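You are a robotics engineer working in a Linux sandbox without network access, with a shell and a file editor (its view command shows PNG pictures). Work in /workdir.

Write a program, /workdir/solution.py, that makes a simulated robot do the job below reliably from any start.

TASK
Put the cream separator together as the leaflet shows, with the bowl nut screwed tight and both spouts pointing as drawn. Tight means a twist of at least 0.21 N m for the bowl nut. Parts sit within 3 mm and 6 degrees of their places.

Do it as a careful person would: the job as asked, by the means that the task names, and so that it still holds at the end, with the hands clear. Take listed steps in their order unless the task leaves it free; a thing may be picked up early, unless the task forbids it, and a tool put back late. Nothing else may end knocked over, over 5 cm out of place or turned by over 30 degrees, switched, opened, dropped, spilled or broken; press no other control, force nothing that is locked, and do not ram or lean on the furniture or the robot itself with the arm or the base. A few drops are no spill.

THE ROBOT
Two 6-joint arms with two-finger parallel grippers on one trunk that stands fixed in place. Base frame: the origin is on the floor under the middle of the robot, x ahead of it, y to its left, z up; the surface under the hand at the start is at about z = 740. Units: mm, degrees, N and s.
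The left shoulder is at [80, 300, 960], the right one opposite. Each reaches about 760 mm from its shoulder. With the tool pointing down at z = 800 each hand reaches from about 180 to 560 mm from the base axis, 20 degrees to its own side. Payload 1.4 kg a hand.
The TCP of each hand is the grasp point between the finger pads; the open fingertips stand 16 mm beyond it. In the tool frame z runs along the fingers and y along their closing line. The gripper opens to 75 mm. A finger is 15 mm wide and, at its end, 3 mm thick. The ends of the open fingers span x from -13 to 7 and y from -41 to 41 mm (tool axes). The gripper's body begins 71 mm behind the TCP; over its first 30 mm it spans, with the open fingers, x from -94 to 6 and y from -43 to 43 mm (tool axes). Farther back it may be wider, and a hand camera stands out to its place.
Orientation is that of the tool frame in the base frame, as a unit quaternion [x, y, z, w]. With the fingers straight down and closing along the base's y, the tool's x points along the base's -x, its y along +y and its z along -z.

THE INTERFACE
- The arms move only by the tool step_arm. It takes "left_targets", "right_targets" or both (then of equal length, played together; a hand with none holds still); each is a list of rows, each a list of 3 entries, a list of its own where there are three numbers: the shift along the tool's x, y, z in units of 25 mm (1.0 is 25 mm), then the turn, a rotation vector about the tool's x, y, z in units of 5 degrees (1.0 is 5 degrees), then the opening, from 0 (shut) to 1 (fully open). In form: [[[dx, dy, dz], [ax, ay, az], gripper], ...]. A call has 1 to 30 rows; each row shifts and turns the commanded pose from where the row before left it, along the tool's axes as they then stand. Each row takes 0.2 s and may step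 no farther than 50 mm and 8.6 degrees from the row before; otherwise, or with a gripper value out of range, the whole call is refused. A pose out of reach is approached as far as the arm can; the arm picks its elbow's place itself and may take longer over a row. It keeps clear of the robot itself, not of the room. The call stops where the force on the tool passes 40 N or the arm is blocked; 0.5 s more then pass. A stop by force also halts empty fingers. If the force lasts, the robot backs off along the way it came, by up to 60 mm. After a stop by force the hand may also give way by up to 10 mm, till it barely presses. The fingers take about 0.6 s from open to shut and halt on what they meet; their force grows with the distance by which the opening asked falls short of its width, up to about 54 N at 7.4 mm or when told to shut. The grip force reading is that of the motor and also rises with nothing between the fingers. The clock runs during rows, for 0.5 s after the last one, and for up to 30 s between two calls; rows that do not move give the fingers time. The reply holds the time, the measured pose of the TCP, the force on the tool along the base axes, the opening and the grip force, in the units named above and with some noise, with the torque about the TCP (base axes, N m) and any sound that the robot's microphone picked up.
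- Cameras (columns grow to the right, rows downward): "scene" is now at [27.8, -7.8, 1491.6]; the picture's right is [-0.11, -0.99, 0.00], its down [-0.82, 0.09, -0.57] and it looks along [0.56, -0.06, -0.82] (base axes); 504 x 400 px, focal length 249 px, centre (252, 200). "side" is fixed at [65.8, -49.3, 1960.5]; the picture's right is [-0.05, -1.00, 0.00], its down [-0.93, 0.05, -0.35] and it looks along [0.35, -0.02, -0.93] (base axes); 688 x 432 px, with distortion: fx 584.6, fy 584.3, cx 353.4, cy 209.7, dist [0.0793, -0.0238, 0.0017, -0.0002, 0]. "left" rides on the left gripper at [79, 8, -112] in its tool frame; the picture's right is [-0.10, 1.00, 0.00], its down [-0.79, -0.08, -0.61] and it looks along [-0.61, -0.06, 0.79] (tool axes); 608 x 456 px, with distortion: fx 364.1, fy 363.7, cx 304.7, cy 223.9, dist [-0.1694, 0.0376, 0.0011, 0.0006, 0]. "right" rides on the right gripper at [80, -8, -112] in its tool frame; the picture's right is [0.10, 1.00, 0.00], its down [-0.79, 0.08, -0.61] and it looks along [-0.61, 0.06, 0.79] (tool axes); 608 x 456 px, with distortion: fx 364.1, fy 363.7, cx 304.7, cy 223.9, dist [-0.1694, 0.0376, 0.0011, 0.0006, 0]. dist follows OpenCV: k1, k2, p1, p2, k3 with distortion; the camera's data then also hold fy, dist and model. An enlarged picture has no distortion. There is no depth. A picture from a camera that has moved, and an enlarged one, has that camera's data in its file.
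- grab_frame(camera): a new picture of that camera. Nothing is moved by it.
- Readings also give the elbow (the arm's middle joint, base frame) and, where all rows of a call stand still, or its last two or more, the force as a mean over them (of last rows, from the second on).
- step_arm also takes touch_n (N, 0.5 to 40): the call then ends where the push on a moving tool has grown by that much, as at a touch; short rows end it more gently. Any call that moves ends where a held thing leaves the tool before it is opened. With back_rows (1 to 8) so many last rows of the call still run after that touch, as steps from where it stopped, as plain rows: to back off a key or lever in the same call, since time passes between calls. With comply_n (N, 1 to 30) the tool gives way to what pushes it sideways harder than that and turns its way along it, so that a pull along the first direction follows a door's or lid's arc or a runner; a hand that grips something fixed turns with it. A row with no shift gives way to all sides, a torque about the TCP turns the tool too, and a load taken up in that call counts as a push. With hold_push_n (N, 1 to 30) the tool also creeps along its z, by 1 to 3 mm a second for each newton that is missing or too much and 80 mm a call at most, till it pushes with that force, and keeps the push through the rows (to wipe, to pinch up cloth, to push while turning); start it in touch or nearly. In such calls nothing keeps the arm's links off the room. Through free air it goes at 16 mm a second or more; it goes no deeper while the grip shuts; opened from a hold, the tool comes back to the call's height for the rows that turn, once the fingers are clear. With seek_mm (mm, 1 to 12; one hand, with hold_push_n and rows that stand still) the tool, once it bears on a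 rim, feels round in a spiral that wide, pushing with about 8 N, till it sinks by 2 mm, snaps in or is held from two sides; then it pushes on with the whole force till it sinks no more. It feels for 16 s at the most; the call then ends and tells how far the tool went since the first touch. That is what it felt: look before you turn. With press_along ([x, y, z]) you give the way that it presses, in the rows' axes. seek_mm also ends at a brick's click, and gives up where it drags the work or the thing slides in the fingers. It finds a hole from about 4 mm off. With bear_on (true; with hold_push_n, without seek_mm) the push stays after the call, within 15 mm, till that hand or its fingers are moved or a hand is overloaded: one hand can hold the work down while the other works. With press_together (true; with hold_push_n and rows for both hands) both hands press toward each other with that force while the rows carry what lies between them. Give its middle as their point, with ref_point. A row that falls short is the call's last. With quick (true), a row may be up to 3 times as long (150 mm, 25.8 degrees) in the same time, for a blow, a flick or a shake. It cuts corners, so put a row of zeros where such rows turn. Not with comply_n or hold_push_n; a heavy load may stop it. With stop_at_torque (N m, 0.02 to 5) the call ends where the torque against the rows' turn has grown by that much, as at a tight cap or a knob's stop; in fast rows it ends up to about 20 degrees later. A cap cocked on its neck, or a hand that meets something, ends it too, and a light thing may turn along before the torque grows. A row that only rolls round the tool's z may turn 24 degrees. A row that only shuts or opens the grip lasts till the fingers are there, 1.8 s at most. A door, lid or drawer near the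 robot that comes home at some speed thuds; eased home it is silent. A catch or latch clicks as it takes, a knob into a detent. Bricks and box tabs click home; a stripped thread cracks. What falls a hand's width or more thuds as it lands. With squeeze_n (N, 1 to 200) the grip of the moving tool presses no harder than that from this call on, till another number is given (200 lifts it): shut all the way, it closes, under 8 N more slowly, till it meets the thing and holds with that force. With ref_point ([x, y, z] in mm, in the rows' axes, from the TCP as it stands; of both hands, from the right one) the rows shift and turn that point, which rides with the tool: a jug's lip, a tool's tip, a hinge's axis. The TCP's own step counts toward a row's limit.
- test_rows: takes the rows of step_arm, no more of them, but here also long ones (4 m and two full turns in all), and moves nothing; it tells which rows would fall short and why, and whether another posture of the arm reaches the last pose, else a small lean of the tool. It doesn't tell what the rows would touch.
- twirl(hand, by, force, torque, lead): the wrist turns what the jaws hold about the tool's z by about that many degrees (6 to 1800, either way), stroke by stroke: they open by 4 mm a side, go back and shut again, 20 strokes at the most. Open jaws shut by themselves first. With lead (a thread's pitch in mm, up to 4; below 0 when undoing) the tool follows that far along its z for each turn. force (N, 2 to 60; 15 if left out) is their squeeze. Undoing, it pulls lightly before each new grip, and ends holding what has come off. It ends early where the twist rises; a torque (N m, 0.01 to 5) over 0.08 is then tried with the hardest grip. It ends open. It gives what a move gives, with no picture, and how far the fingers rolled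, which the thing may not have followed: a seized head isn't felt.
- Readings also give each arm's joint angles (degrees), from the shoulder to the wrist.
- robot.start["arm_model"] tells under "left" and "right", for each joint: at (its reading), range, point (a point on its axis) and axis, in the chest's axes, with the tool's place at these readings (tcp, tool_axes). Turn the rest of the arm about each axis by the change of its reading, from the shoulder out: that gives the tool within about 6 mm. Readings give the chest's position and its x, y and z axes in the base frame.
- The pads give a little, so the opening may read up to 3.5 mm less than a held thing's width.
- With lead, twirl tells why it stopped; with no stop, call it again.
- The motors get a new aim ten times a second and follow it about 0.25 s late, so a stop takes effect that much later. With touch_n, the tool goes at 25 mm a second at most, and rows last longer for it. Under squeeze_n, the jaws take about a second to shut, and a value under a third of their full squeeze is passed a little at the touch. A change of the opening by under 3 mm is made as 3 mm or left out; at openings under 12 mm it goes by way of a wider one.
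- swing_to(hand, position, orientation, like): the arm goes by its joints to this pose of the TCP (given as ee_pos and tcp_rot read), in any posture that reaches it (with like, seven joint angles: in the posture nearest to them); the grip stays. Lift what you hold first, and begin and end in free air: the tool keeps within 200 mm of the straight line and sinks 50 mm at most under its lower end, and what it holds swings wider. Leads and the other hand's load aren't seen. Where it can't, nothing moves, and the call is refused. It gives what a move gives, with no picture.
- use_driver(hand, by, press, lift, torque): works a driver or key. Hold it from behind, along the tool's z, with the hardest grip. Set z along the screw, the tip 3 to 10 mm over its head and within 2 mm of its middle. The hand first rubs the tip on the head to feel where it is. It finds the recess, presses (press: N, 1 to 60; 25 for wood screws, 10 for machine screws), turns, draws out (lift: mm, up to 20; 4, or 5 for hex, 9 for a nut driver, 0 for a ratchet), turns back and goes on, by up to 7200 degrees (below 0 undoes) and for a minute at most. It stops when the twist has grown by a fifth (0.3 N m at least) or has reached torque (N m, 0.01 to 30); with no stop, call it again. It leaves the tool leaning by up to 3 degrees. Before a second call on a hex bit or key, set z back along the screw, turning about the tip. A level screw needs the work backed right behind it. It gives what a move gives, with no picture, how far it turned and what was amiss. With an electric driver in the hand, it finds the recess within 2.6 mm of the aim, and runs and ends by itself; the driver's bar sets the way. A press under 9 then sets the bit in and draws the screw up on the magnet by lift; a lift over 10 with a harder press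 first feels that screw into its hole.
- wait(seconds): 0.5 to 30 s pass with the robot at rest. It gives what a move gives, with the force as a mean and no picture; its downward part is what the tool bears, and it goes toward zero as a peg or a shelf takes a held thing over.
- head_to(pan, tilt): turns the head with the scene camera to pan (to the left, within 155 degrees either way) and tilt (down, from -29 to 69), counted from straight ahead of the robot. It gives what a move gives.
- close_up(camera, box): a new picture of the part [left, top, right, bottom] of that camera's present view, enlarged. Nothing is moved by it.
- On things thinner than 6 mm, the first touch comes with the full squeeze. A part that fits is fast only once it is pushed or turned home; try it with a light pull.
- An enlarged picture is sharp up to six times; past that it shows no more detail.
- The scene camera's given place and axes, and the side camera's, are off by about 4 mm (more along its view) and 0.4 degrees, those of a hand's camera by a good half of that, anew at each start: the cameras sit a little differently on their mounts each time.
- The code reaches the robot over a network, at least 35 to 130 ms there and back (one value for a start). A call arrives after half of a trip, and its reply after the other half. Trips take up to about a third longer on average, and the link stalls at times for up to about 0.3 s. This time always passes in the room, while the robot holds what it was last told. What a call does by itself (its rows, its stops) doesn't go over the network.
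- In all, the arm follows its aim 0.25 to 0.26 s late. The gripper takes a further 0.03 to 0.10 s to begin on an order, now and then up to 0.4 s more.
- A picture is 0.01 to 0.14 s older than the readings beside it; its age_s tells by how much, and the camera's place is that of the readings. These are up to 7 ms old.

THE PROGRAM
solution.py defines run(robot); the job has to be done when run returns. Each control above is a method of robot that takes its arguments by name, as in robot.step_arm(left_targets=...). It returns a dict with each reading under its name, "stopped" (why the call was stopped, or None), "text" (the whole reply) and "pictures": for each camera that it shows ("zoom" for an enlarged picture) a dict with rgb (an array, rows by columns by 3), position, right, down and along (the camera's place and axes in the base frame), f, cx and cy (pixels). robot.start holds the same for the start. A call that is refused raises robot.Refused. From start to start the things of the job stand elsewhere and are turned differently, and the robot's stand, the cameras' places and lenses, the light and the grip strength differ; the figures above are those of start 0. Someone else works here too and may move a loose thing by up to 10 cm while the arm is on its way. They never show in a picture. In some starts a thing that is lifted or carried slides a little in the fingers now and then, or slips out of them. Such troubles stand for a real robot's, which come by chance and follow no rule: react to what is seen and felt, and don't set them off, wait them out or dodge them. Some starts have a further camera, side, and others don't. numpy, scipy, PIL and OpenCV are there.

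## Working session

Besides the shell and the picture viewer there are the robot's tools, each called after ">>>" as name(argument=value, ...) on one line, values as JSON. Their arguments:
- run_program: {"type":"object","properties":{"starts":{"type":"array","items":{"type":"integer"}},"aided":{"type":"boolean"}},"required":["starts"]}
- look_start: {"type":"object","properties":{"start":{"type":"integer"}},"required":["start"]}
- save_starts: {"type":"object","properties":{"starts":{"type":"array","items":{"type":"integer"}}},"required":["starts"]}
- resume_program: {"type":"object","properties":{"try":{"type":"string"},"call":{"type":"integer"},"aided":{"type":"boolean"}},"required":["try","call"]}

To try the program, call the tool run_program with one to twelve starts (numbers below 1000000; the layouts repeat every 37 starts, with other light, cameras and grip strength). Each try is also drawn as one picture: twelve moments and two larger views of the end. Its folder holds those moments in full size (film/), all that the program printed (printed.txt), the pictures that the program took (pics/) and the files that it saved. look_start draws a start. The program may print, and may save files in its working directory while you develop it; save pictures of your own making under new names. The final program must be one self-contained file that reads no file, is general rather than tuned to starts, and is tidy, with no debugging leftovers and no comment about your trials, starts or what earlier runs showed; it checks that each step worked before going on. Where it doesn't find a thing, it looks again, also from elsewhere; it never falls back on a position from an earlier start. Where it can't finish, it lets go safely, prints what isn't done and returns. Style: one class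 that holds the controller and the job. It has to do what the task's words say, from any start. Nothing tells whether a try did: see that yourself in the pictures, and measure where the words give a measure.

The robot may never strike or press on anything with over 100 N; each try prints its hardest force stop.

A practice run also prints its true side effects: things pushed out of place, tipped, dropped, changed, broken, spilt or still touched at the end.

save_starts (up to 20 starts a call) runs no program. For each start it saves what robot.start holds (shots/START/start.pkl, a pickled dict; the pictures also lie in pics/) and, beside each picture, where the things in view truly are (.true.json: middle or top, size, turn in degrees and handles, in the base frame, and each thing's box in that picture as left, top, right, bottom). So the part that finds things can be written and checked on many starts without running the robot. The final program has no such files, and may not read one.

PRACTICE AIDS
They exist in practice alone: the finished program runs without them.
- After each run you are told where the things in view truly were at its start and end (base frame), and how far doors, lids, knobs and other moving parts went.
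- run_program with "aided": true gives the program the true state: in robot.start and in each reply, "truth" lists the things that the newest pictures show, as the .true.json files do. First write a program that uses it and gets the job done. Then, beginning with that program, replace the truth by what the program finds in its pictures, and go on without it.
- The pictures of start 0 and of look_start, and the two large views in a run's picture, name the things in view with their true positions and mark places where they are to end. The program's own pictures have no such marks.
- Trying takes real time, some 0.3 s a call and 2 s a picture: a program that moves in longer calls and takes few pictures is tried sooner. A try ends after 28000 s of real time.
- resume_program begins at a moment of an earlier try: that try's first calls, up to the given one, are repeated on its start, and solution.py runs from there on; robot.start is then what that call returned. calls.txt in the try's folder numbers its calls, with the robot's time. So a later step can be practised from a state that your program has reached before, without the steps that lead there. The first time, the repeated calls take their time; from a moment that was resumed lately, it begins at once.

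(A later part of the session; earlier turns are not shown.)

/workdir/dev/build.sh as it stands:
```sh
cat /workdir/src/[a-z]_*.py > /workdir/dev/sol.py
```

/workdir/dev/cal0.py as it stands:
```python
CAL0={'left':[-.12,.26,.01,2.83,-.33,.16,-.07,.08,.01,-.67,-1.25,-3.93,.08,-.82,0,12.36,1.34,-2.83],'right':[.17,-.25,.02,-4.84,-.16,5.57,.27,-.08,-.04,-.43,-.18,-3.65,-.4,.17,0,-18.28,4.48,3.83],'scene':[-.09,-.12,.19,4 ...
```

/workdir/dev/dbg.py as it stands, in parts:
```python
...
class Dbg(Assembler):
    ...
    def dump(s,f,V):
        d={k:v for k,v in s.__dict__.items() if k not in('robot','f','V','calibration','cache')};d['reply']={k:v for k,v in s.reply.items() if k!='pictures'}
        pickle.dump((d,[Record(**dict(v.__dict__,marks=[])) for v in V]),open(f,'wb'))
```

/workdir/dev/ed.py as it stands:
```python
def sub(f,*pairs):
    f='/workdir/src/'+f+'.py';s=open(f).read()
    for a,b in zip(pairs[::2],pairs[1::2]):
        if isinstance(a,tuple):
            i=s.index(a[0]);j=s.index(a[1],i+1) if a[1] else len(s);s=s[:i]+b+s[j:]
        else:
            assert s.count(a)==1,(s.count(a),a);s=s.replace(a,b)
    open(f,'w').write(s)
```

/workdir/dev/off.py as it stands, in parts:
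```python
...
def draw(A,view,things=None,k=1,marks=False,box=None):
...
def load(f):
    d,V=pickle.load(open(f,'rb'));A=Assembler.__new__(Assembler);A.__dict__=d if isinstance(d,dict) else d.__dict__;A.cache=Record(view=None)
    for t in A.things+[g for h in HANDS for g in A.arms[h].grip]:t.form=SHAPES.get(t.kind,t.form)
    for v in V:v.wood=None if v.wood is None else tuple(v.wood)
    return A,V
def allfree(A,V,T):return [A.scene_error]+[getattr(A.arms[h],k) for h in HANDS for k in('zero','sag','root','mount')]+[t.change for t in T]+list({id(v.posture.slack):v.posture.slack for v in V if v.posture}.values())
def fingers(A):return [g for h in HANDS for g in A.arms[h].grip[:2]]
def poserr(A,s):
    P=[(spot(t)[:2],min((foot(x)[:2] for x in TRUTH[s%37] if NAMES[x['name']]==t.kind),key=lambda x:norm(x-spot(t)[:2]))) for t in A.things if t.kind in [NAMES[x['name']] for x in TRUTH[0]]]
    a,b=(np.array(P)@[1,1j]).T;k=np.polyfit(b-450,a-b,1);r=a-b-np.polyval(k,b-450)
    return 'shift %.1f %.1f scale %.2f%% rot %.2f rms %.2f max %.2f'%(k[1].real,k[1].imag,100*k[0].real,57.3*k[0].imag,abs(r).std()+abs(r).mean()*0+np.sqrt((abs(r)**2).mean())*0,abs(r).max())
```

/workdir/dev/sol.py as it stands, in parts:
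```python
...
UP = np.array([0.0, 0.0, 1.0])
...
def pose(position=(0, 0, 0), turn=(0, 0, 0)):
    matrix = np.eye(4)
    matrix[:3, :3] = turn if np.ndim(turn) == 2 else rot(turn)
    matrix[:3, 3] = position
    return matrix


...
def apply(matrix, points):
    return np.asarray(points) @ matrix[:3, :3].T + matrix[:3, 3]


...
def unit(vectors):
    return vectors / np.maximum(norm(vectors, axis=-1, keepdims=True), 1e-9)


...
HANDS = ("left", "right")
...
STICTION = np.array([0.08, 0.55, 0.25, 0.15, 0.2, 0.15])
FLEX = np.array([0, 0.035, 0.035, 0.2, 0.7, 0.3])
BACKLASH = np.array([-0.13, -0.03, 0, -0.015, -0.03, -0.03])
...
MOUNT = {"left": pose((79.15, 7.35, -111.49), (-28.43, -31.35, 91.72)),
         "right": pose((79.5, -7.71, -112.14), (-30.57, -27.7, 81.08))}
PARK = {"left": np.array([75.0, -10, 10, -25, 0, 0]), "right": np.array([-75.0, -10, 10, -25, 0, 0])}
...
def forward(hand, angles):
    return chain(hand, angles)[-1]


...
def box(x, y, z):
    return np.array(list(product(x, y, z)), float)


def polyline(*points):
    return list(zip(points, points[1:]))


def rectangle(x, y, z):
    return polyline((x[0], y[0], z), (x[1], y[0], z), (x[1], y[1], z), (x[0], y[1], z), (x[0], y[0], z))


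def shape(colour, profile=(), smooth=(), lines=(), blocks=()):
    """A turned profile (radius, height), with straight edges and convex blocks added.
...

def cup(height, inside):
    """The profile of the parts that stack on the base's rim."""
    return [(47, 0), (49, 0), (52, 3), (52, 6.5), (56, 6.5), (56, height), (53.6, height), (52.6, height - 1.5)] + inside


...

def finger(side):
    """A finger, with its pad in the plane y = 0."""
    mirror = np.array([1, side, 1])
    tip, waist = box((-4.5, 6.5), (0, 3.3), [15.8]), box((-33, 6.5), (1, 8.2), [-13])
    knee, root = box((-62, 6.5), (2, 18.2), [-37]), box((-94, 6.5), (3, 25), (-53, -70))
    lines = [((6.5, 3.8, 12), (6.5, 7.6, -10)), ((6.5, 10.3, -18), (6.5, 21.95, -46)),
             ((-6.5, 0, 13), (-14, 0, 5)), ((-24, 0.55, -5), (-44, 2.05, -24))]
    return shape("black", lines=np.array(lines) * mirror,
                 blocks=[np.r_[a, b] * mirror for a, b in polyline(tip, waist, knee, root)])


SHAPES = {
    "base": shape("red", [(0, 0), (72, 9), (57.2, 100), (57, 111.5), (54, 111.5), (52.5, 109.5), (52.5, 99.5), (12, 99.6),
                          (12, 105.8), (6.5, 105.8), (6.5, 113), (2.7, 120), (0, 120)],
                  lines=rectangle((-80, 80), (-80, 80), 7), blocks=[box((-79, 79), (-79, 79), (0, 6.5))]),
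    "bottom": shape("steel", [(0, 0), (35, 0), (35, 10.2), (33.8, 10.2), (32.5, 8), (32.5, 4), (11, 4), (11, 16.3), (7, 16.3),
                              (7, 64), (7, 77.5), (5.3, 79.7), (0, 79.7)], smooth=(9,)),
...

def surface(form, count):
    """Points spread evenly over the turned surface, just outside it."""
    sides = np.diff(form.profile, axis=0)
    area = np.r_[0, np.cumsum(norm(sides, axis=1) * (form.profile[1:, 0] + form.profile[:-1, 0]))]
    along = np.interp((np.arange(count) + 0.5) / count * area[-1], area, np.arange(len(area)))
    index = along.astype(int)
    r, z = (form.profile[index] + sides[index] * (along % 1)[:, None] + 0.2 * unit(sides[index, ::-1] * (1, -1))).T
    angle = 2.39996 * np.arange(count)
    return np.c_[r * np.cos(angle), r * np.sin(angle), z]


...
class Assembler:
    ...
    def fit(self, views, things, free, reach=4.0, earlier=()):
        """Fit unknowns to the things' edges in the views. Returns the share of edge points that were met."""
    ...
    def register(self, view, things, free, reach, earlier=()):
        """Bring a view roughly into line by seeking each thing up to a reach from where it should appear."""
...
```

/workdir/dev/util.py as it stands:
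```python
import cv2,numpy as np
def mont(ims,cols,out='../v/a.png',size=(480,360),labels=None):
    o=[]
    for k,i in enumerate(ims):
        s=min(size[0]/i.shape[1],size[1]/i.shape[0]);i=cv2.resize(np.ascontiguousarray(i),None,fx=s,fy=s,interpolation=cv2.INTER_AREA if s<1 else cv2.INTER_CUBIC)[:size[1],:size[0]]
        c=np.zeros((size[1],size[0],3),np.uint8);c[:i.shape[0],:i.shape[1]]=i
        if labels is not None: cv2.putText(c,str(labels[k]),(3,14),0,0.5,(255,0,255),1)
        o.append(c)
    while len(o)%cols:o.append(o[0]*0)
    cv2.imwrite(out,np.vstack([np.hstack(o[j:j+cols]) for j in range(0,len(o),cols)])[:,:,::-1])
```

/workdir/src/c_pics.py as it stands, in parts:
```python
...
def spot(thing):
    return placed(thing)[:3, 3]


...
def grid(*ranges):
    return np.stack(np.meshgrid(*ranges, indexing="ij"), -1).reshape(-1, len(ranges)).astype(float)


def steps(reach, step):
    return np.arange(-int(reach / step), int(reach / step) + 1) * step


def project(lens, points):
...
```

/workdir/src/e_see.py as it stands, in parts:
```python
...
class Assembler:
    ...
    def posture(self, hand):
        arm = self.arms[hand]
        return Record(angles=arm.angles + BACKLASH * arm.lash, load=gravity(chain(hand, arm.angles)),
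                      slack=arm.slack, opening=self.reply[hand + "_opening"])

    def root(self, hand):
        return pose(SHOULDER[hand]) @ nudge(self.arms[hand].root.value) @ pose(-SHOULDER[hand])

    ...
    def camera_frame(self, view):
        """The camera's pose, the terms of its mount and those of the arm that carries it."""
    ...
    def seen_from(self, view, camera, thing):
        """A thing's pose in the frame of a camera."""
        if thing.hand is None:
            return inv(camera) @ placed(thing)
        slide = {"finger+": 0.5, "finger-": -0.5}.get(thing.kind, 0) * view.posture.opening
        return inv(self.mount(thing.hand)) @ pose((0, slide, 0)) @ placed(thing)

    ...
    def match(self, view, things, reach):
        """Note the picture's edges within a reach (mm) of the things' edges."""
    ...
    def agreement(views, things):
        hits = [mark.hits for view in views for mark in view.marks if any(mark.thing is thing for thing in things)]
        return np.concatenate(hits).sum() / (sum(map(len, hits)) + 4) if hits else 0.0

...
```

View /workdir/v/a.png

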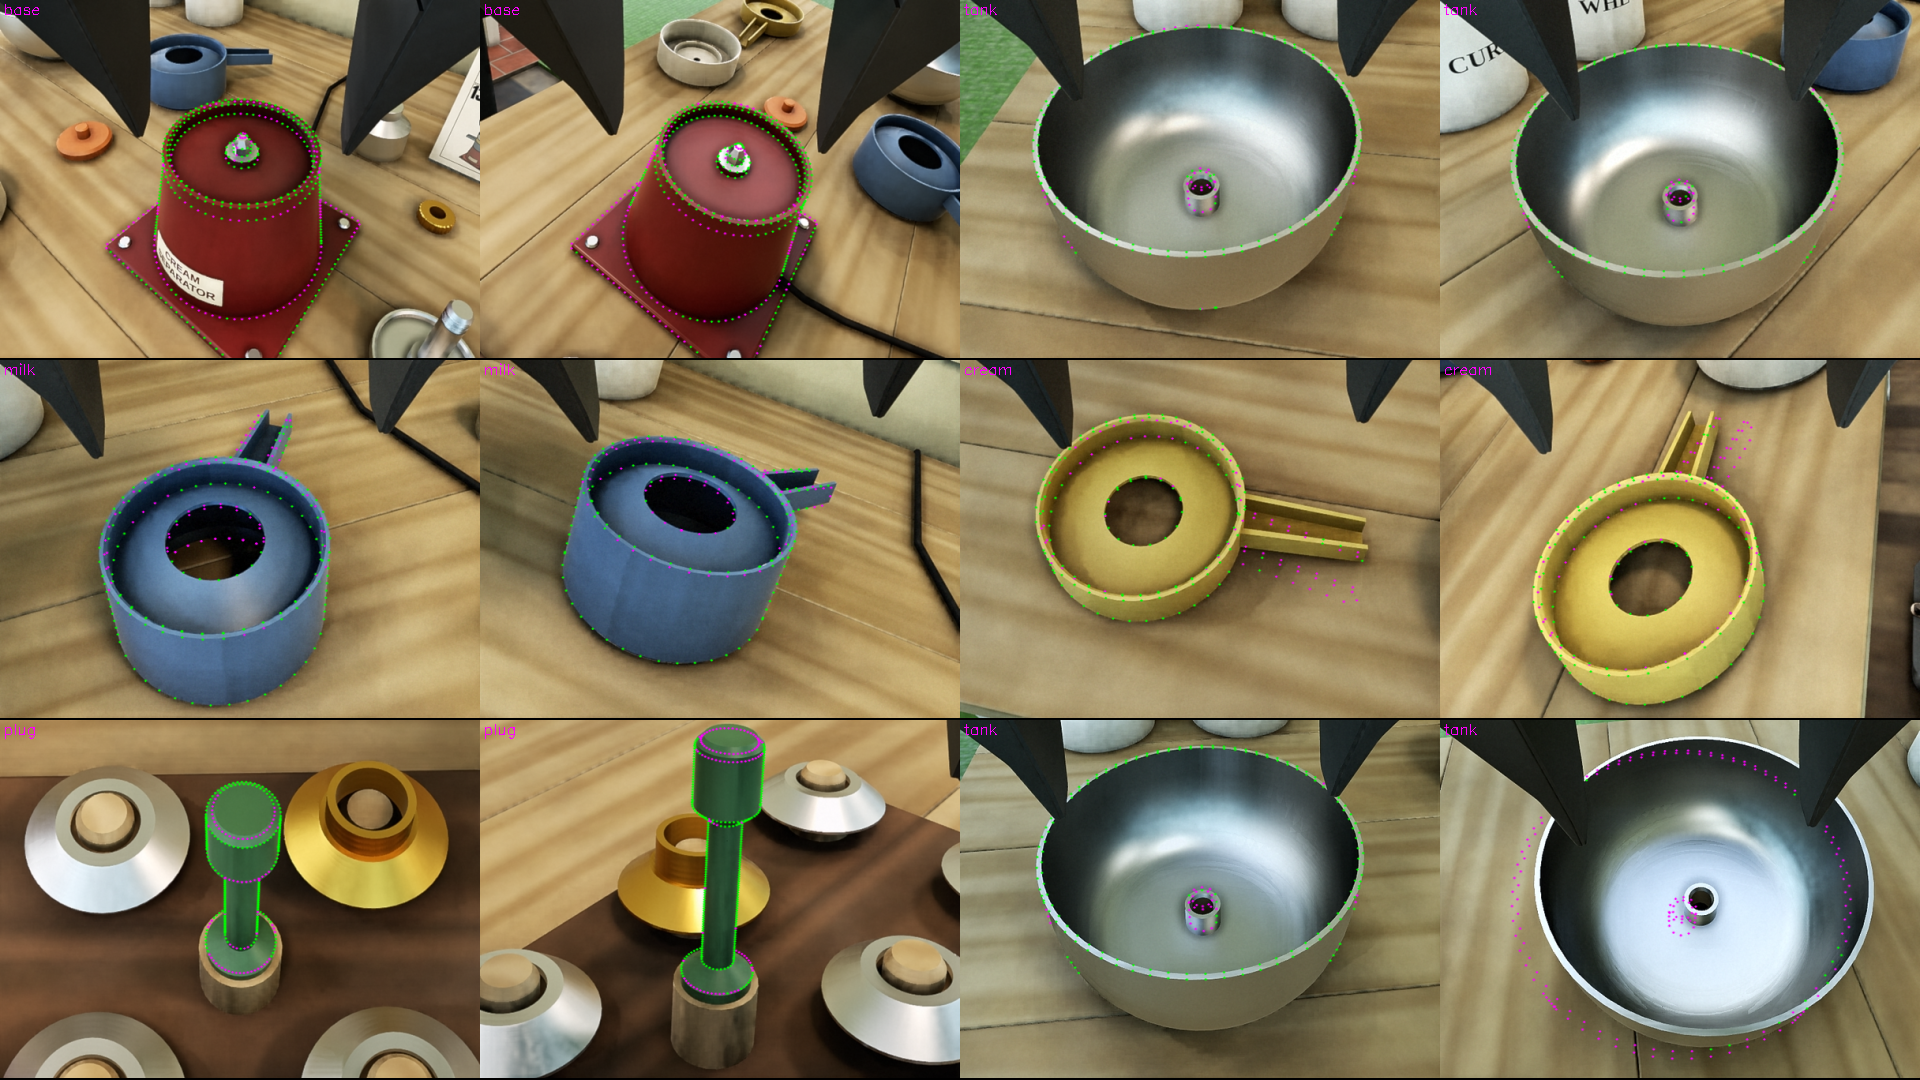

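```bash
cd /workdir/dev; cat > corner.py <<'E'
from off import *
def corners(D,kinds,reach=1.5):
  for kind in kinds:
    form=SHAPES[kind];obs={}
    for A,V in D:
        for v in V:
            T=[t for t in getattr(v,'things',A.things) if t.kind==kind and t.hand in(None,v.camera)]
            if hasattr(v,'things'):A.things=v.things
            A.match(v,T,reach);C=A.camera_frame(v)[0]
            for m in v.marks:
                if m.scale<1.1:continue
                R=A.seen_from(v,C,m.thing);rz=np.c_[norm(m.points[:,:2],axis=1),m.points[:,2]];er=unit(m.points*[1,1,0])
                J=np.array([((project(v.lens,apply(R,m.points+.01*e))-m.pixels)*m.normals).sum(1)/.01 for e in(er,UP)]).T/m.scale
                for i,c in enumerate(form.profile):
                    k=norm(rz-c,axis=1)<1e-3
                    if k.any():obs.setdefault(i,[]).append(np.c_[J[k],m.offsets[k]/m.scale,m.strengths[k]])
    out=[]
    for i in sorted(obs):
        O=np.vstack(obs[i]);O=O[::len(O)//2000+1];J,of,st=O[:,:2],O[:,2:6],O[:,6:];G=grid(steps(reach,.1 if reach<2 else .2),steps(reach,.1 if reach<2 else .2))
        f=lambda g:(st/(st+.1)*np.exp(-((of-(J@g)[:,None])/.3)**2)).max(1).mean()
        S=np.array([f(g) for g in G]);g=G[(S-.02*norm(G,axis=1)).argmax()]
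        out.append('%d(%g,%g)%.2f>(%.1f,%.1f)%.2f n%d'%(i,*form.profile[i],f(np.zeros(2)),*(form.profile[i]+g),f(g),len(O)))
    print(kind,'  '.join(out))
E
cat > t.py <<'E'
from corner import *
D=[load('../runs/017_start%d/cal.pkl'%s) for s in(1,8,19)]
for A,V in D:
    for v in V[24:]:A.fit([v],[t for t in A.things if t.kind not in('rack','rest')],[v.posture.slack],2)
A,V=D[1];print([(v.tag,'%.2f'%A.agreement([v],[t for t in A.things if t.kind=='tank']),'%.2f'%A.agreement([v],[t for t in A.things if t.kind!='tank'])) for v in V[24:]])
for v in V[24:]:
    a=v.posture.angles;print(np.array(v.lens['position'])-(forward(v.camera,a)@MOUNT[v.camera])[:3,3],v.lens['age_s'],end=';')
print()
corners(D+[load('v006.pkl')],['base','tank'],3)
corners(D+[load('v006.pkl')],['plug','milk','cream','chamber','float','bottom','ring','cone','disc','neck','hood','nut'],1.2)
E
python t.py; sed -n '60,83p' ../runs/017_start8/calls.txt | tr '\n' ';'
```

```text
[('base', '0.46', '0.70'), ('base', '0.00', '0.70'), ('tank', '0.81', '0.00'), ('tank', '0.08', '0.00'), ('milk', '0.00', '0.41'), ('milk', '0.00', '0.58'), ('cream', '0.00', '0.65'), ('cream', '0.00', '0.72'), ('plug', '0.00', '0.91'), ('plug', '0.00', '0.87')]
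[-0.34  0.49  0.37] 0.097;[-0.39  0.9  -0.07] 0.085;[ 0.13 -0.63  0.13] 0.092;[-0.22 -1.14 -0.33] 0.085;[-0.52 -0.79 -0.4 ] 0.106;[-0.36 -0.63 -0.22] 0.074;[-0.36  0.22  0.06] 0.084;[-0.32 -0.64 -0.09] 0.076;[ 0.14  0.57 -0.02] 0.088;[0.09 0.81 0.38] 0.08;
base 1(72,9)0.07>(70.0,7.6)0.22 n1439  2(57.2,100)0.14>(57.0,99.8)0.15 n1272  3(57,111.5)0.37>(56.8,111.5)0.38 n1450  4(54,111.5)0.28>(54.0,111.7)0.31 n1392  5(52.5,109.5)0.32>(52.5,109.5)0.32 n1119  6(52.5,99.5)0.35>(52.5,99.5)0.35 n1467  7(12,99.6)0.36>(12.0,99.6)0.36 n312  8(12,105.8)0.43>(12.2,105.6)0.54 n523  9(6.5,105.8)0.27>(6.3,105.6)0.29 n226  10(6.5,113)0.24>(6.5,112.8)0.27 n342  11(2.7,120)0.06>(3.3,118.4)0.29 n460
tank 1(49,0)0.00>(51.8,-0.6)0.63 n3  2(52,3)0.10>(55.0,5.4)0.29 n3  4(57,6.5)0.27>(57.0,6.5)0.27 n3  8(88,84)0.29>(88.2,84.2)0.31 n1181  9(85.5,84)0.30>(85.3,84.0)0.35 n1150  14(8.5,10)0.04>(11.1,8.8)0.31 n47  15(8.5,30)0.05>(9.1,27.2)0.15 n167  16(6.2,30)0.06>(5.8,27.6)0.12 n167  17(6.2,6)0.35>(6.2,6.0)0.35 n2
plug 5(10,19.5)0.27>(10.0,18.8)0.44 n620  6(4.5,23)0.47>(4.4,22.9)0.47 n205  7(4.5,67.6)0.19>(4.5,67.3)0.27 n47  8(9,71.5)0.35>(8.9,71.5)0.37 n329  9(9,88.5)0.18>(9.0,89.5)0.41 n515  10(7.5,90)0.03>(8.2,90.5)0.14 n485
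milk 0(47,0)0.01>(47.8,0.4)0.17 n202  1(49,0)0.15>(49.9,-0.2)0.38 n53  2(52,3)0.34>(51.9,3.1)0.37 n48  4(56,6.5)0.45>(55.9,6.5)0.48 n460  5(56,58.5)0.47>(56.0,58.5)0.47 n1237  6(53.6,58.5)0.22>(53.8,58.7)0.25 n1181  7(52.6,57)0.20>(52.4,56.5)0.41 n950  8(52.6,41)0.34>(52.6,41.0)0.34 n521  9(24,53.6)0.24>(24.5,54.6)0.36 n483  10(24,51)0.03>(25.0,51.7)0.51 n228  11(47,40)0.03>(48.0,40.3)0.43 n10  12(47,0)0.01>(47.8,0.4)0.17 n202
cream 0(47,0)0.87>(47.1,0.0)0.89 n2  1(49,0)0.32>(48.8,0.2)0.77 n1  2(52,3)0.78>(52.0,3.0)0.78 n1  4(56,6.5)0.61>(56.0,6.5)0.61 n251  5(56,33.5)0.51>(56.1,33.5)0.52 n676  6(53.6,33.5)0.27>(53.8,33.7)0.30 n640  7(52.6,32)0.21>(52.5,31.3)0.41 n586  8(52.6,15.6)0.17>(52.7,14.5)0.28 n333  9(21.5,19.2)0.43>(21.7,19.5)0.47 n231  10(21.5,17)0.38>(21.8,17.0)0.55 n123  12(47,0)0.87>(47.1,0.0)0.89 n2
chamber 1(49,0)0.34>(49.8,1.1)0.49 n32  2(52,3)0.65>(52.9,3.8)0.68 n26  4(56,6.5)0.60>(56.0,6.4)0.61 n427  5(56,42.6)0.50>(56.1,42.6)0.54 n1173  6(53.6,42.6)0.13>(53.4,42.6)0.14 n1140  7(52.6,41.1)0.18>(52.4,40.5)0.32 n1004  8(52.6,9.3)0.21>(52.7,9.3)0.22 n536  9(34,9.3)0.27>(33.9,9.3)0.29 n143  10(34,18.5)0.50>(34.1,18.5)0.55 n549  11(31,18.5)0.08>(30.0,17.4)0.14 n510  12(31,9.3)0.27>(30.9,9.2)0.29 n319  13(4.4,9.3)0.40>(4.3,9.4)0.44 n305  14(4.4,6)0.09>(4.7,6.6)0.24 n132
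float 1(26.4,0)0.24>(27.2,1.1)0.32 n125  2(29,2.6)0.53>(28.9,2.5)0.55 n776  3(29,9.6)0.60>(29.0,9.6)0.60 n1542  4(26,12.7)0.44>(26.0,12.6)0.45 n1524  5(7,12.7)0.59>(6.9,12.6)0.61 n204  6(7,24.7)0.42>(7.0,24.6)0.43 n383  7(6,25.7)0.11>(5.5,26.1)0.39 n362
bottom 1(35,0)0.22>(34.9,0.2)0.28 n687  2(35,10.2)0.51>(35.1,10.3)0.53 n1392  3(33.8,10.2)0.12>(34.9,10.2)0.41 n1341  4(32.5,8)0.32>(31.9,8.7)0.37 n938  5(32.5,4)0.19>(31.8,4.5)0.28 n629  6(11,4)0.17>(10.9,4.4)0.25 n243  7(11,16.3)0.23>(10.9,16.4)0.24 n354  8(7,16.3)0.23>(7.0,16.5)0.25 n148  10(7,77.5)0.17>(7.0,77.0)0.26 n220  11(5.3,79.7)0.28>(5.4,79.5)0.34 n241
ring 2(31,0.7)0.61>(30.8,0.5)0.66 n557  3(31,3.3)0.48>(31.0,3.1)0.54 n1125  6(26.5,3.3)0.43>(26.4,3.3)0.45 n988  7(26.5,0.7)0.64>(26.5,0.6)0.66 n566
cone 1(24,0.3)0.57>(24.1,0.3)0.58 n704  2(15.3,8)0.09>(15.0,8.0)0.13 n449  3(10.6,8)0.33>(10.6,8.0)0.33 n226  4(10.6,35.1)0.16>(10.6,35.4)0.18 n299  5(8.3,38.8)0.16>(7.3,38.4)0.47 n308  6(7.4,38.8)0.30>(7.3,38.4)0.47 n276
disc 1(26,0.6)0.55>(26.1,0.5)0.59 n1809  2(15.5,9.8)0.46>(15.4,9.9)0.47 n1697  3(10.9,9.8)0.62>(10.9,9.8)0.62 n1515
neck 1(26,0.6)0.57>(26.0,0.6)0.57 n1232  2(15.5,9.8)0.35>(15.4,9.8)0.37 n537  3(13.6,9.8)0.36>(13.5,9.7)0.37 n375  4(13.6,20.6)0.46>(13.6,20.6)0.46 n785  5(10.9,20.6)0.48>(10.9,20.6)0.48 n635  6(10.9,8)0.31>(10.8,8.0)0.32 n107
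hood 1(31.3,0)0.22>(31.3,0.3)0.24 n386  2(31.4,34.2)0.64>(31.4,34.3)0.65 n568  3(17.5,46.6)0.50>(17.5,46.7)0.51 n230  4(17.5,58.3)0.33>(17.6,57.9)0.45 n395  5(7.3,58.5)0.53>(7.3,58.4)0.55 n149
nut 1(15.8,0.3)0.50>(15.7,0.3)0.51 n657  2(15.9,10.5)0.48>(15.9,10.5)0.48 n1217  3(14.8,11.6)0.42>(14.9,11.6)0.44 n1368  4(7.2,11.6)0.67>(7.2,11.6)0.67 n693
60 129.4 s grab_frame;61 133.9 s step_arm;62 145.7 s step_arm;63 175.7 s close_up;64 209.3 s step_arm;65 209.6 s close_up;66 216.0 s step_arm;67 220.4 s step_arm;68 220.6 s close_up;69 224.4 s step_arm;70 224.6 s close_up;71 229.0 s step_arm;72 229.2 s close_up;73 231.6 s step_arm;74 231.9 s close_up;75 235.7 s step_arm;76 235.9 s close_up;77 239.7 s step_arm;78 239.9 s close_up;79 244.1 s step_arm;80 247.1 s step_arm;81 247.3 s close_up;82 251.3 s step_arm;83 251.5 s close_up;
```

```bash
cd /workdir/dev; python - <<'E'
from ed import *
sub('b_shapes',('def cup(','def finger'),'''def cup(colour, height, inside, **extras):
    """One of the parts that stack on the base's rim."""
    wall = [(47.8, 0), (49.6, 0), (52, 3.1), (52, 6.5), (56, 6.5), (56, height), (54.2, height), (52.4, height - 2.1)]
    return shape(colour, wall + inside + [(47.8, 0)], smooth=(0, 6), **extras)


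def spout(colour, height, inside, root, tip):
    """A cup with a channel along x, whose floor and rim heights are given at its root and tip."""
    lines, blocks = [], [np.r_[box([54], (-11, 11), (root[0], root[0] + 2)), box([120], (-11, 11), (tip[0], tip[0] + 2))]]
    for side in (1, -1):
        lines += polyline((56, 11 * side, root[1]), (122, 11 * side, tip[1]), (120, 11 * side, tip[0]), (56, 11 * side, root[0]))
        lines += polyline((56, 8.5 * side, root[1]), (122, 8.5 * side, tip[1]))
        blocks.append(np.r_[box([54], (8.6 * side, 10.9 * side), root), box([120], (8.6 * side, 10.9 * side), tip)])
    return cup(colour, height, inside, lines=lines, blocks=blocks)


''',('    "base": shape','    "rack"'),'''    "base": shape("red", [(0, 0), (70, 7.6), (57, 100), (56.9, 111.5), (54, 111.6), (52.5, 109.5), (52.5, 99.5), (12, 99.6),
                          (12.2, 105.6), (6.4, 105.6), (6.5, 112.8), (3.3, 118.4), (0, 120)], smooth=(2,),
                  lines=rectangle((-80, 80), (-80, 80), 7), blocks=[box((-79, 79), (-79, 79), (0, 6.5))]),
    "bottom": shape("steel", [(0, 0), (34.9, 0.1), (35.1, 10.3), (33.5, 10.2), (31.9, 8.7), (31.8, 4.5), (10.9, 4.4), (10.9, 16.4),
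                              (7, 16.5), (7, 77), (5.4, 79.5), (0, 79.5)], smooth=(3,)),
    "ring": shape("black", [(27.2, 0), (30.3, 0), (30.9, 0.6), (31, 3.2), (30.3, 4), (27.2, 4), (26.5, 3.3), (26.5, 0.6), (27.2, 0)],
                  smooth=(0, 1, 4, 5, 8)),
    "cone": shape("white", [(22, 0), (24.1, 0.3), (15.1, 8), (10.6, 8), (10.6, 35.3), (8.3, 38.5), (7.3, 38.4), (7.4, 6), (22, 0)],
                  smooth=(0, 2, 5, 7, 8)),
    "disc": shape("steel", [(24, 0), (26, 0.6), (15.4, 9.8), (10.9, 9.8), (10.9, 8), (15, 8), (24, 0)], smooth=(0, 4, 5, 6)),
    "neck": shape("brass", [(24, 0), (26, 0.6), (15.4, 9.8), (13.5, 9.8), (13.6, 20.6), (10.9, 20.6), (10.8, 8), (15, 8), (24, 0)],
                  smooth=(0, 7, 8)),
    "hood": shape("steel", [(29, 0), (31.3, 0.2), (31.4, 34.3), (17.5, 46.7), (17.6, 58), (7.3, 58.4), (7.3, 55), (15, 55), (15, 45),
                            (29, 33), (29, 0)], smooth=(0, 6, 7, 8, 9, 10)),
    "nut": shape("brass", [(7.2, 0), (15.7, 0.3), (15.9, 10.5), (14.9, 11.6), (7.2, 11.6), (7.2, 0)], smooth=(0, 5)),
    "milk": spout("blue", 58.5, [(52.6, 41), (24.5, 54.6), (25, 51.7), (48, 40.3)], (38, 54), (28, 42)),
    "cream": spout("yellow", 33.5, [(52.6, 14.5), (21.7, 19.5), (21.8, 17), (48, 13)], (13, 29), (3, 17)),
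    "chamber": cup("white", 42.6, [(52.6, 9.3), (34, 9.3), (34, 18.5), (31, 18.5), (31, 9.3), (4.3, 9.3), (4.5, 6.5), (48, 6.5)]),
    "float": shape("orange", [(0, 0), (26.4, 0), (29, 2.6), (29, 9.6), (26, 12.6), (7, 12.6), (7, 24.6), (5.5, 26.1), (0, 26.1)]),
    "tank": shape("steel", [(47.8, 0), (49.6, 0), (52, 3.1), (52, 6.5), (57, 6.5), (73, 14), (84, 30), (88, 50), (88.2, 84.1),
                            (85.3, 84.1), (85, 50), (81, 31), (71, 16), (55, 9), (9, 9), (9, 27.4), (6, 27.4), (6, 6), (48, 6),
                            (47.8, 0)], smooth=(0, 4, 5, 6, 7, 10, 11, 12, 13)),
    "plug": shape("green", [(0, 0), (3.5, 0), (5.5, 4), (5.5, 17), (10, 17), (10, 18.8), (4.4, 22.9), (4.5, 67.4), (9, 71.5),
                            (9, 89.5), (0, 90)]),
''',
'''def surface(form, count):
    """Points spread evenly over the turned surface, just outside it."""''','''def surface(form, count):
    """Points spread evenly over the turned surface, just outside it."""''')
sub('a_geo','FLEX = np.array([0, 0.035, 0.035, 0.2, 0.7, 0.3])','FLEX = np.array([0, 0.042, 0.035, 0.2, 0.45, 0.3])')
E
cat > t.py <<'E'
from corner import *
D=[load('../runs/017_start%d/cal.pkl'%s) for s in(1,8,19)];del D[1][1][27]
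ims=[]
for (A,V),s in zip(D,(1,8,19)):
    for t in A.things:
        for x in TRUTH[s]:
            if t.kind in('milk','cream') and NAMES[x['name']]==t.kind:t.anchor=pose(spot(t),x['yaw']*UP);t.change.value*=0;t.change.spread[2]=.3
    del V[0];T=[t for t in A.things if t.kind not in('rack','rest')]
    for i in range(2):A.fit(V,T+fingers(A),allfree(A,V,T),1.5)
    print(poserr(A,s),np.std([v.posture.slack.value for v in V if v.posture],0))
    for h in HANDS:print(h,*[getattr(A.arms[h],k).value for k in('zero','sag','root','mount')])
    pickle.dump((A,V),open('c%d.pkl'%s,'wb'))
    for v in V:
        tag=getattr(v,'tag','')
        if tag in('milk','cream') and s!=19 or tag in('tank','base') and s==19:
            t=[t for t in A.things if t.kind==tag][0];X=apply(A.seen_from(v,A.camera_frame(v)[0],t),{'milk':(88,0,40),'cream':(88,0,15),'tank':(0,0,20),'base':(-60,-60,0)}[tag]);p=project(v.lens,X);r=(25 if tag=='tank' else 45)*v.lens['f']/X[2]
            ims.append(draw(A,v,[t],230/r,box=np.r_[p-r,p+r])[::-1,::-1])
mont(ims,4,size=(460,460))
E
python t.py
```

```text
shift -6.1 4.5 scale -0.18% rot -0.06 rms 0.19 max 0.85 [0.06 0.02 0.03 0.07 0.07 0.03]
left [-0.28 -0.08  0.34 -1.38  0.46  1.43] [ 0.    0.    0.   -0.05 -0.39  0.  ] [-0.09 -0.52 -0.01 -9.58  6.2   2.51] [ 0.46 -0.22  0.2   2.64 -0.97 -5.2 ]
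right [-0.8   0.16  0.45 -0.43  2.92  1.18] [ 0.    0.    0.    0.04 -0.18 -0.01] [-0.06 -1.32 -0.02 -6.42  2.27 -1.13] [ 0.34 -0.26  0.08 -1.13  1.93  3.95]
shift -4.4 6.5 scale -0.10% rot 0.06 rms 0.21 max 0.84 [0.08 0.02 0.04 0.1  0.08 0.04]
left [-0.42  0.42 -0.41  4.88  1.07  2.48] [ 0.    0.02  0.    0.04 -0.53  0.01] [ 0.05 -1.65 -0.01 12.88  8.07 -7.99] [ 0.1  -0.2  -0.06 -1.27 -0.3  -0.  ]
right [-0.38  0.47  0.46 -0.95  1.41 -3.32] [ 0.    0.   -0.    0.03 -0.08  0.01] [ 0.01 -1.67 -0.01 -5.84  2.87 -0.81] [ 0.42 -0.26 -0.03 -2.39 -0.42  1.17]
shift 3.5 -1.2 scale -0.23% rot -0.02 rms 0.25 max 0.92 [0.05 0.02 0.03 0.08 0.06 0.03]
left [ 0.73  0.3  -0.08  0.37 -2.65 -1.14] [ 0.   -0.    0.    0.01 -0.41 -0.  ] [ 0.14 -0.95  0.01  4.9   0.7  -1.31] [ 0.22  0.05  0.17  1.64  1.93 -8.17]
right [-0.44  0.72 -0.04 -0.8   1.68  0.84] [ 0.    0.   -0.   -0.04 -0.36  0.  ] [ 0.   -1.72 -0.01 -0.68 -2.99 -1.74] [ 0.4  -0.09  0.29 -0.37  0.42 -3.41]
```

View /workdir/v/a.png

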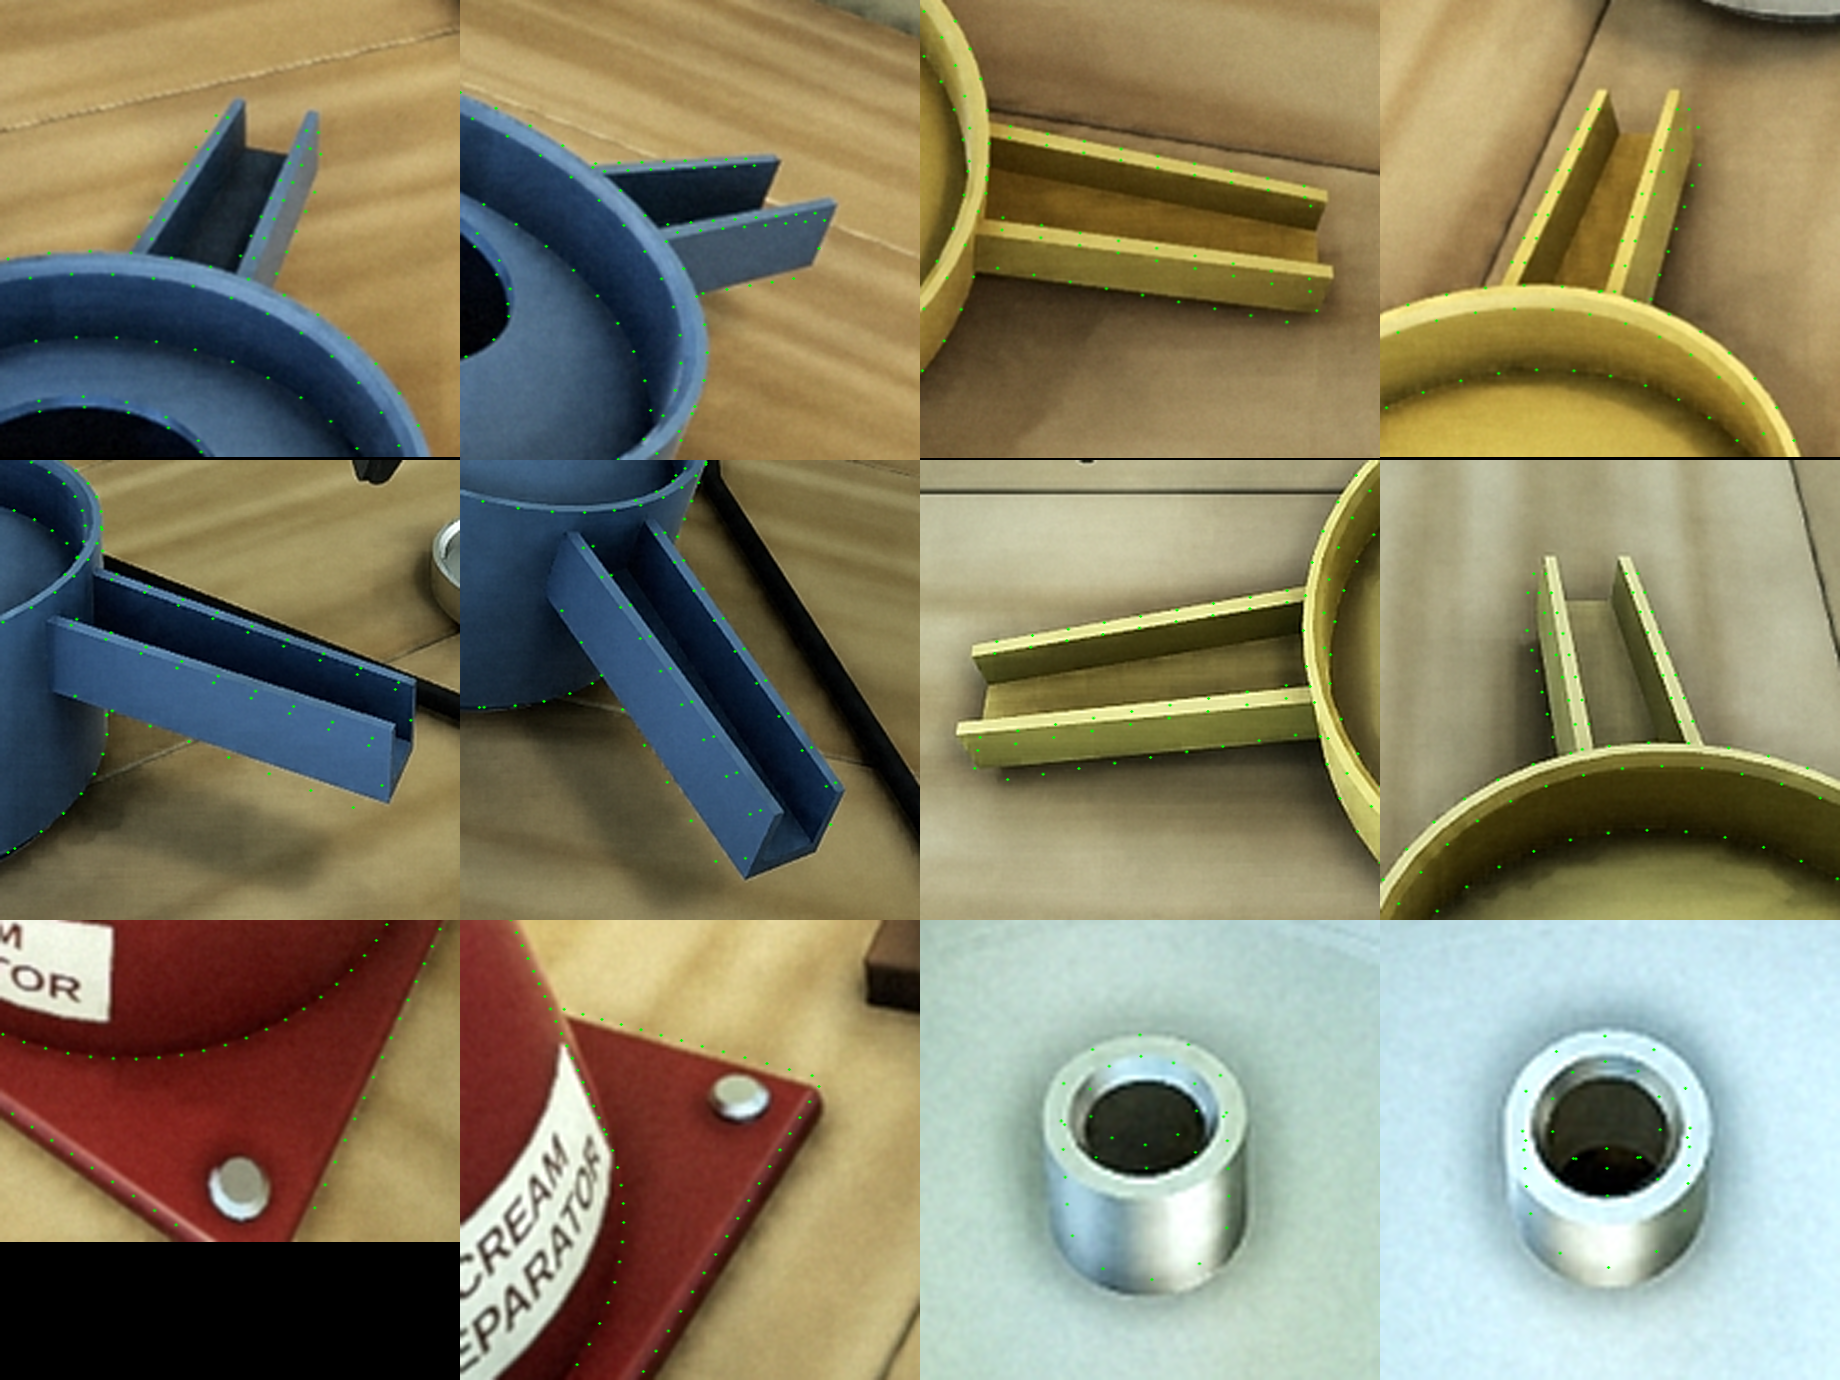

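```bash
cd /workdir/dev; cat > t.py <<'E'
from corner import *
from scipy.optimize import least_squares
D={s:load('c%d.pkl'%s) for s in(1,8,19)}
def tri(s,tag,c,r0,*pts):
    A,V=D[s];t=[t for t in A.things if t.kind==tag][0];W=[v for v in V if getattr(v,'tag','')==tag]
    for P in pts:
        def f(x):
            o=[]
            for v,q in zip(W,np.reshape(P,(2,2))):
                R=A.seen_from(v,A.camera_frame(v)[0],t);X=apply(R,c);p=project(v.lens,X);r=r0*v.lens['f']/X[2];b=np.maximum(np.r_[p-r,p+r].astype(int),0);k=230/r;sz=(np.minimum(b[2:],(608,456))-b[:2])*k
                o+=list((sz-1-((project(v.lens,apply(R,x))-b[:2]+.5)*k-.5))*460/sz.max()-q)
            return o
        R=least_squares(f,np.array(c,float));print(tag,R.x,R.fun)
tri(8,'milk',(88,0,40),45,(391,264,315,353),(388,342,285,418),(50,162,107,77),(53,230,86,138),(418,218,383,330))
tri(1,'cream',(88,0,15),45,(413,278,300,90),(407,192,217,90),(412,267,290,90))
for s,(A,V) in D.items():
    for h in HANDS:
        W=[v.posture for v in V[:22] if v.camera==h];a=np.array([PARK[h]]+[p.angles for p in W]);L=np.sign(np.diff(a,axis=0));S=np.array([p.slack.value for p in W])
        print(s,h,(L*S).mean(0)*10,S.std(0)*10,np.std([p.load for p in W],0))
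E
python t.py
```

```text
milk [122.29 -10.55  47.43] [ 0.95  2.3   0.53 -2.29]
milk [122.13 -10.11  31.01] [ 0.07  0.17  0.04 -0.17]
milk [ 56.19 -12.77  53.8 ] [ 0.41  1.1   0.25 -1.19]
milk [ 56.23 -12.62  38.19] [ 0.64  1.69  0.4  -1.82]
milk [123.22   5.45  47.94] [ 0.31  0.76  0.17 -0.75]
cream [122.54  -8.62  19.13] [ 0.02 -0.1   0.11  0.05]
cream [122.53   9.4   19.09] [ 0.1  -0.54  0.54  0.25]
cream [122.47  -6.48  19.21] [ 0. -0.  0.  0.]
1 left [-0.08 -0.09  0.07  0.2   0.23  0.01] [0.76 0.17 0.31 0.77 0.85 0.25] [0.   3.39 0.32 0.34 0.17 0.02]
1 right [-0.07 -0.05  0.04  0.07  0.18  0.01] [0.46 0.14 0.23 0.62 0.51 0.45] [0.   3.29 0.29 0.34 0.14 0.02]
8 left [-0.4  -0.   -0.06 -0.14  0.5  -0.15] [1.1  0.32 0.57 1.43 1.06 0.51] [0.   3.2  0.37 0.33 0.2  0.02]
8 right [ 0.13 -0.06  0.01  0.05 -0.08 -0.16] [0.53 0.2  0.19 0.48 0.51 0.4 ] [0.   3.45 0.22 0.26 0.19 0.02]
19 left [ 0.24 -0.03 -0.02  0.26  0.23 -0.23] [0.39 0.22 0.21 0.69 0.6  0.37] [0.   3.08 0.29 0.3  0.22 0.02]
19 right [ 0.07 -0.05  0.1   0.14 -0.06 -0.01] [0.43 0.13 0.23 0.71 0.48 0.33] [0.   3.33 0.3  0.33 0.17 0.02]
```

```bash
cd /workdir/dev; python - <<'E'
from ed import *
sub('b_shapes',('def spout(','def finger'),'''def spout(colour, height, inside, root, tip):
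    """A cup with a channel along x, given by the height of its underside at its root and tip."""
    def along(y, z):
        return np.r_[box([55], y, root + np.array(z)), box([122.3], y, tip + np.array(z))]

    lines = [along([side * y], [z]) for side in (1, -1) for y, z in ((9, 0), (9, 16), (6.8, 16))]
    lines += [box([122.3], [9 * side], (tip, tip + 16)) for side in (1, -1)]
    blocks = [along((-8.9, 8.9), (0.1, 2)), along((6.9, 8.9), (0.1, 15.9)), along((-6.9, -8.9), (0.1, 15.9))]
    return cup(colour, height, inside, lines=lines, blocks=blocks)


''','(38, 54), (28, 42)','38, 31.2','(13, 29), (3, 17)','12, 3.1','(9, 9), (9, 27.4), (6, 27.4), (6, 6), (48, 6),\n                            (47.8, 0)]','(10, 9), (10, 28), (7, 28), (5.7, 25),\n                            (5.7, 6), (48, 6), (47.8, 0)]',
'rectangle((-80, 80), (-80, 80), 7), blocks=[box((-79, 79), (-79, 79), (0, 6.5))]','rectangle((-79.7, 79.7), (-79.7, 79.7), 5.6), blocks=[box((-79, 79), (-79, 79), (0, 5))]')
E
cat > t.py <<'E'
from corner import *
for s in(8,1):
  A,V=load('../runs/017_start%d/cal.pkl'%s);T=[t for t in A.things if t.kind not in('rack','rest')];ims=[];lab=[]
  for i,v in enumerate(V):
    if v.camera!='left':continue
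    s0=v.posture.slack.value.copy();v.posture.slack.spread=np.ones(6)*.5;C=A.camera_frame(v)[0]
    A.register(v,T,[v.posture.slack],20);a=A.fit([v],T,[v.posture.slack],3)
    if s==8:print(i,v.posture.angles.round(),s0,v.posture.slack.value,' '.join('%s %.2f'%(m.thing.kind[:4],m.hits.mean()) for m in v.marks if len(m.hits)>60))
    ims.append(draw(A,v,marks=True)[::-1,::-1]);lab.append(i)
  if s==8:mont(ims[:12],4,size=(480,360),labels=lab)
E
python t.py
```

```text
2 [-43.  47. -49. -19.  -0.   0.] [ 0.01 -0.01 -0.05 -0.13  0.06 -0.  ] [ 0.01 -0.03 -0.13 -0.12  0.06 -0.02] base 0.71 milk 0.65 plug 0.75 disc 0.94 neck 0.80 bott 0.57 nut 0.85
3 [-61.  41. -19. -57.   0.  34.] [ 0.12  0.03  0.02  0.01  0.11 -0.04] [ 0.11 -0.1   0.16 -0.14  0.14 -0.07] base 0.80 floa 0.82 plug 0.75 disc 0.84 disc 0.97 disc 0.91 neck 0.76 hood 0.92 ring 0.67 nut 0.95
4 [-61.  49. -47. -20.  32.  99.] [ 0.07 -0.02 -0.02 -0.05  0.1  -0.03] [ 0.03  0.05 -0.24  0.08  0.11  0.01] base 0.74 tank 0.62 milk 0.69 bott 0.58 hood 0.94
5 [-58.  -6.  32. -32.  19. 105.] [-0.07  0.01  0.03  0.07 -0.04 -0.06] [-0.14  0.07 -0.14  0.26 -0.07 -0.01] base 0.86 tank 0.73 milk 0.63 crea 0.76 cham 0.79
6 [-44.  20.   6. -62.  -0. -34.] [ 0.02 -0.05 -0.03 -0.03 -0.01 -0.01] [ 0.08 -0.2   0.11 -0.14 -0.09 -0.05] base 0.79 milk 0.71 floa 0.88 bott 0.70 nut 0.86
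7 [-32.   3.  18. -24.  -4. -89.] [-0.05 -0.02 -0.03 -0.04 -0.12  0.02] [-0.05  0.07 -0.1  -0.05 -0.17  0.04] base 0.79 cham 0.80
8 [-26.  50. -46. -20. -32. -99.] [-0.27  0.08  0.15  0.37 -0.16 -0.05] [-0.27 -0.17  0.59  0.1  -0.16 -0.04] base 0.56 floa 0.83 bott 0.70 hood 0.90
9 [-22.  29.  -7. -35.  33.  68.] [-0.02 -0.   -0.01 -0.02 -0.02  0.01] [-0.25 -0.05 -0.06  0.33  0.02  0.06] tank 0.61
10 [ -6.  -4.  24. -26.   4.  20.] [ 0.03 -0.02 -0.06 -0.11  0.05  0.03] [-0.    0.08 -0.08 -0.22  0.07  0.02] tank 0.61 milk 0.79 crea 0.75 cham 0.84
11 [  22.   29.   -5.  -36.  -33. -103.] [ 0.05  0.   -0.01 -0.01  0.01  0.04] [ 0.23 -0.02  0.18 -0.12 -0.1   0.06] base 0.68 tank 0.73 milk 0.66 crea 0.84 cham 0.74 bott 0.46
12 [ 46.  -6.  43. -32. -35. -64.] [ 0.09  0.   -0.   -0.05  0.04  0.1 ] [ 0.11 -0.21  0.25 -0.21  0.08  0.2 ] base 0.75 tank 0.80 milk 0.69 crea 0.75 cham 0.73 floa 0.73
26 [ -0.  20.  -2. -42.  -1.  -1.] [0. 0. 0. 0. 0. 0.] [ 0.12 -0.08  0.08 -0.2   0.06  0.01] tank 0.77
27 [ -0.  57. -58.  -8.   2.  83.] [0. 0. 0. 0. 0. 0.] [-0.65  0.05  0.86  1.25  0.2  -0.06] tank 0.52
28 [-26.  39. -15. -61.  -1.  -1.] [0. 0. 0. 0. 0. 0.] [-0.09 -0.27  0.23  0.01  0.51  0.45] milk 0.79 bott 0.75
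29 [-26.  38. -15. -62.  -1.  34.] [0. 0. 0. 0. 0. 0.] [-0.03 -0.02  0.03 -0.06  0.32  0.03] milk 0.75 bott 0.84
30 [  4.  -1.  34. -43.  -1.  -0.] [0. 0. 0. 0. 0. 0.] [ 0.06 -0.01  0.   -0.05 -0.11  0.25] crea 0.78
31 [-20. -14.  38. -33.  18. 108.] [0. 0. 0. 0. 0. 0.] [ 0.1   0.11 -0.1   0.16 -0.05  0.14] crea 0.80
```

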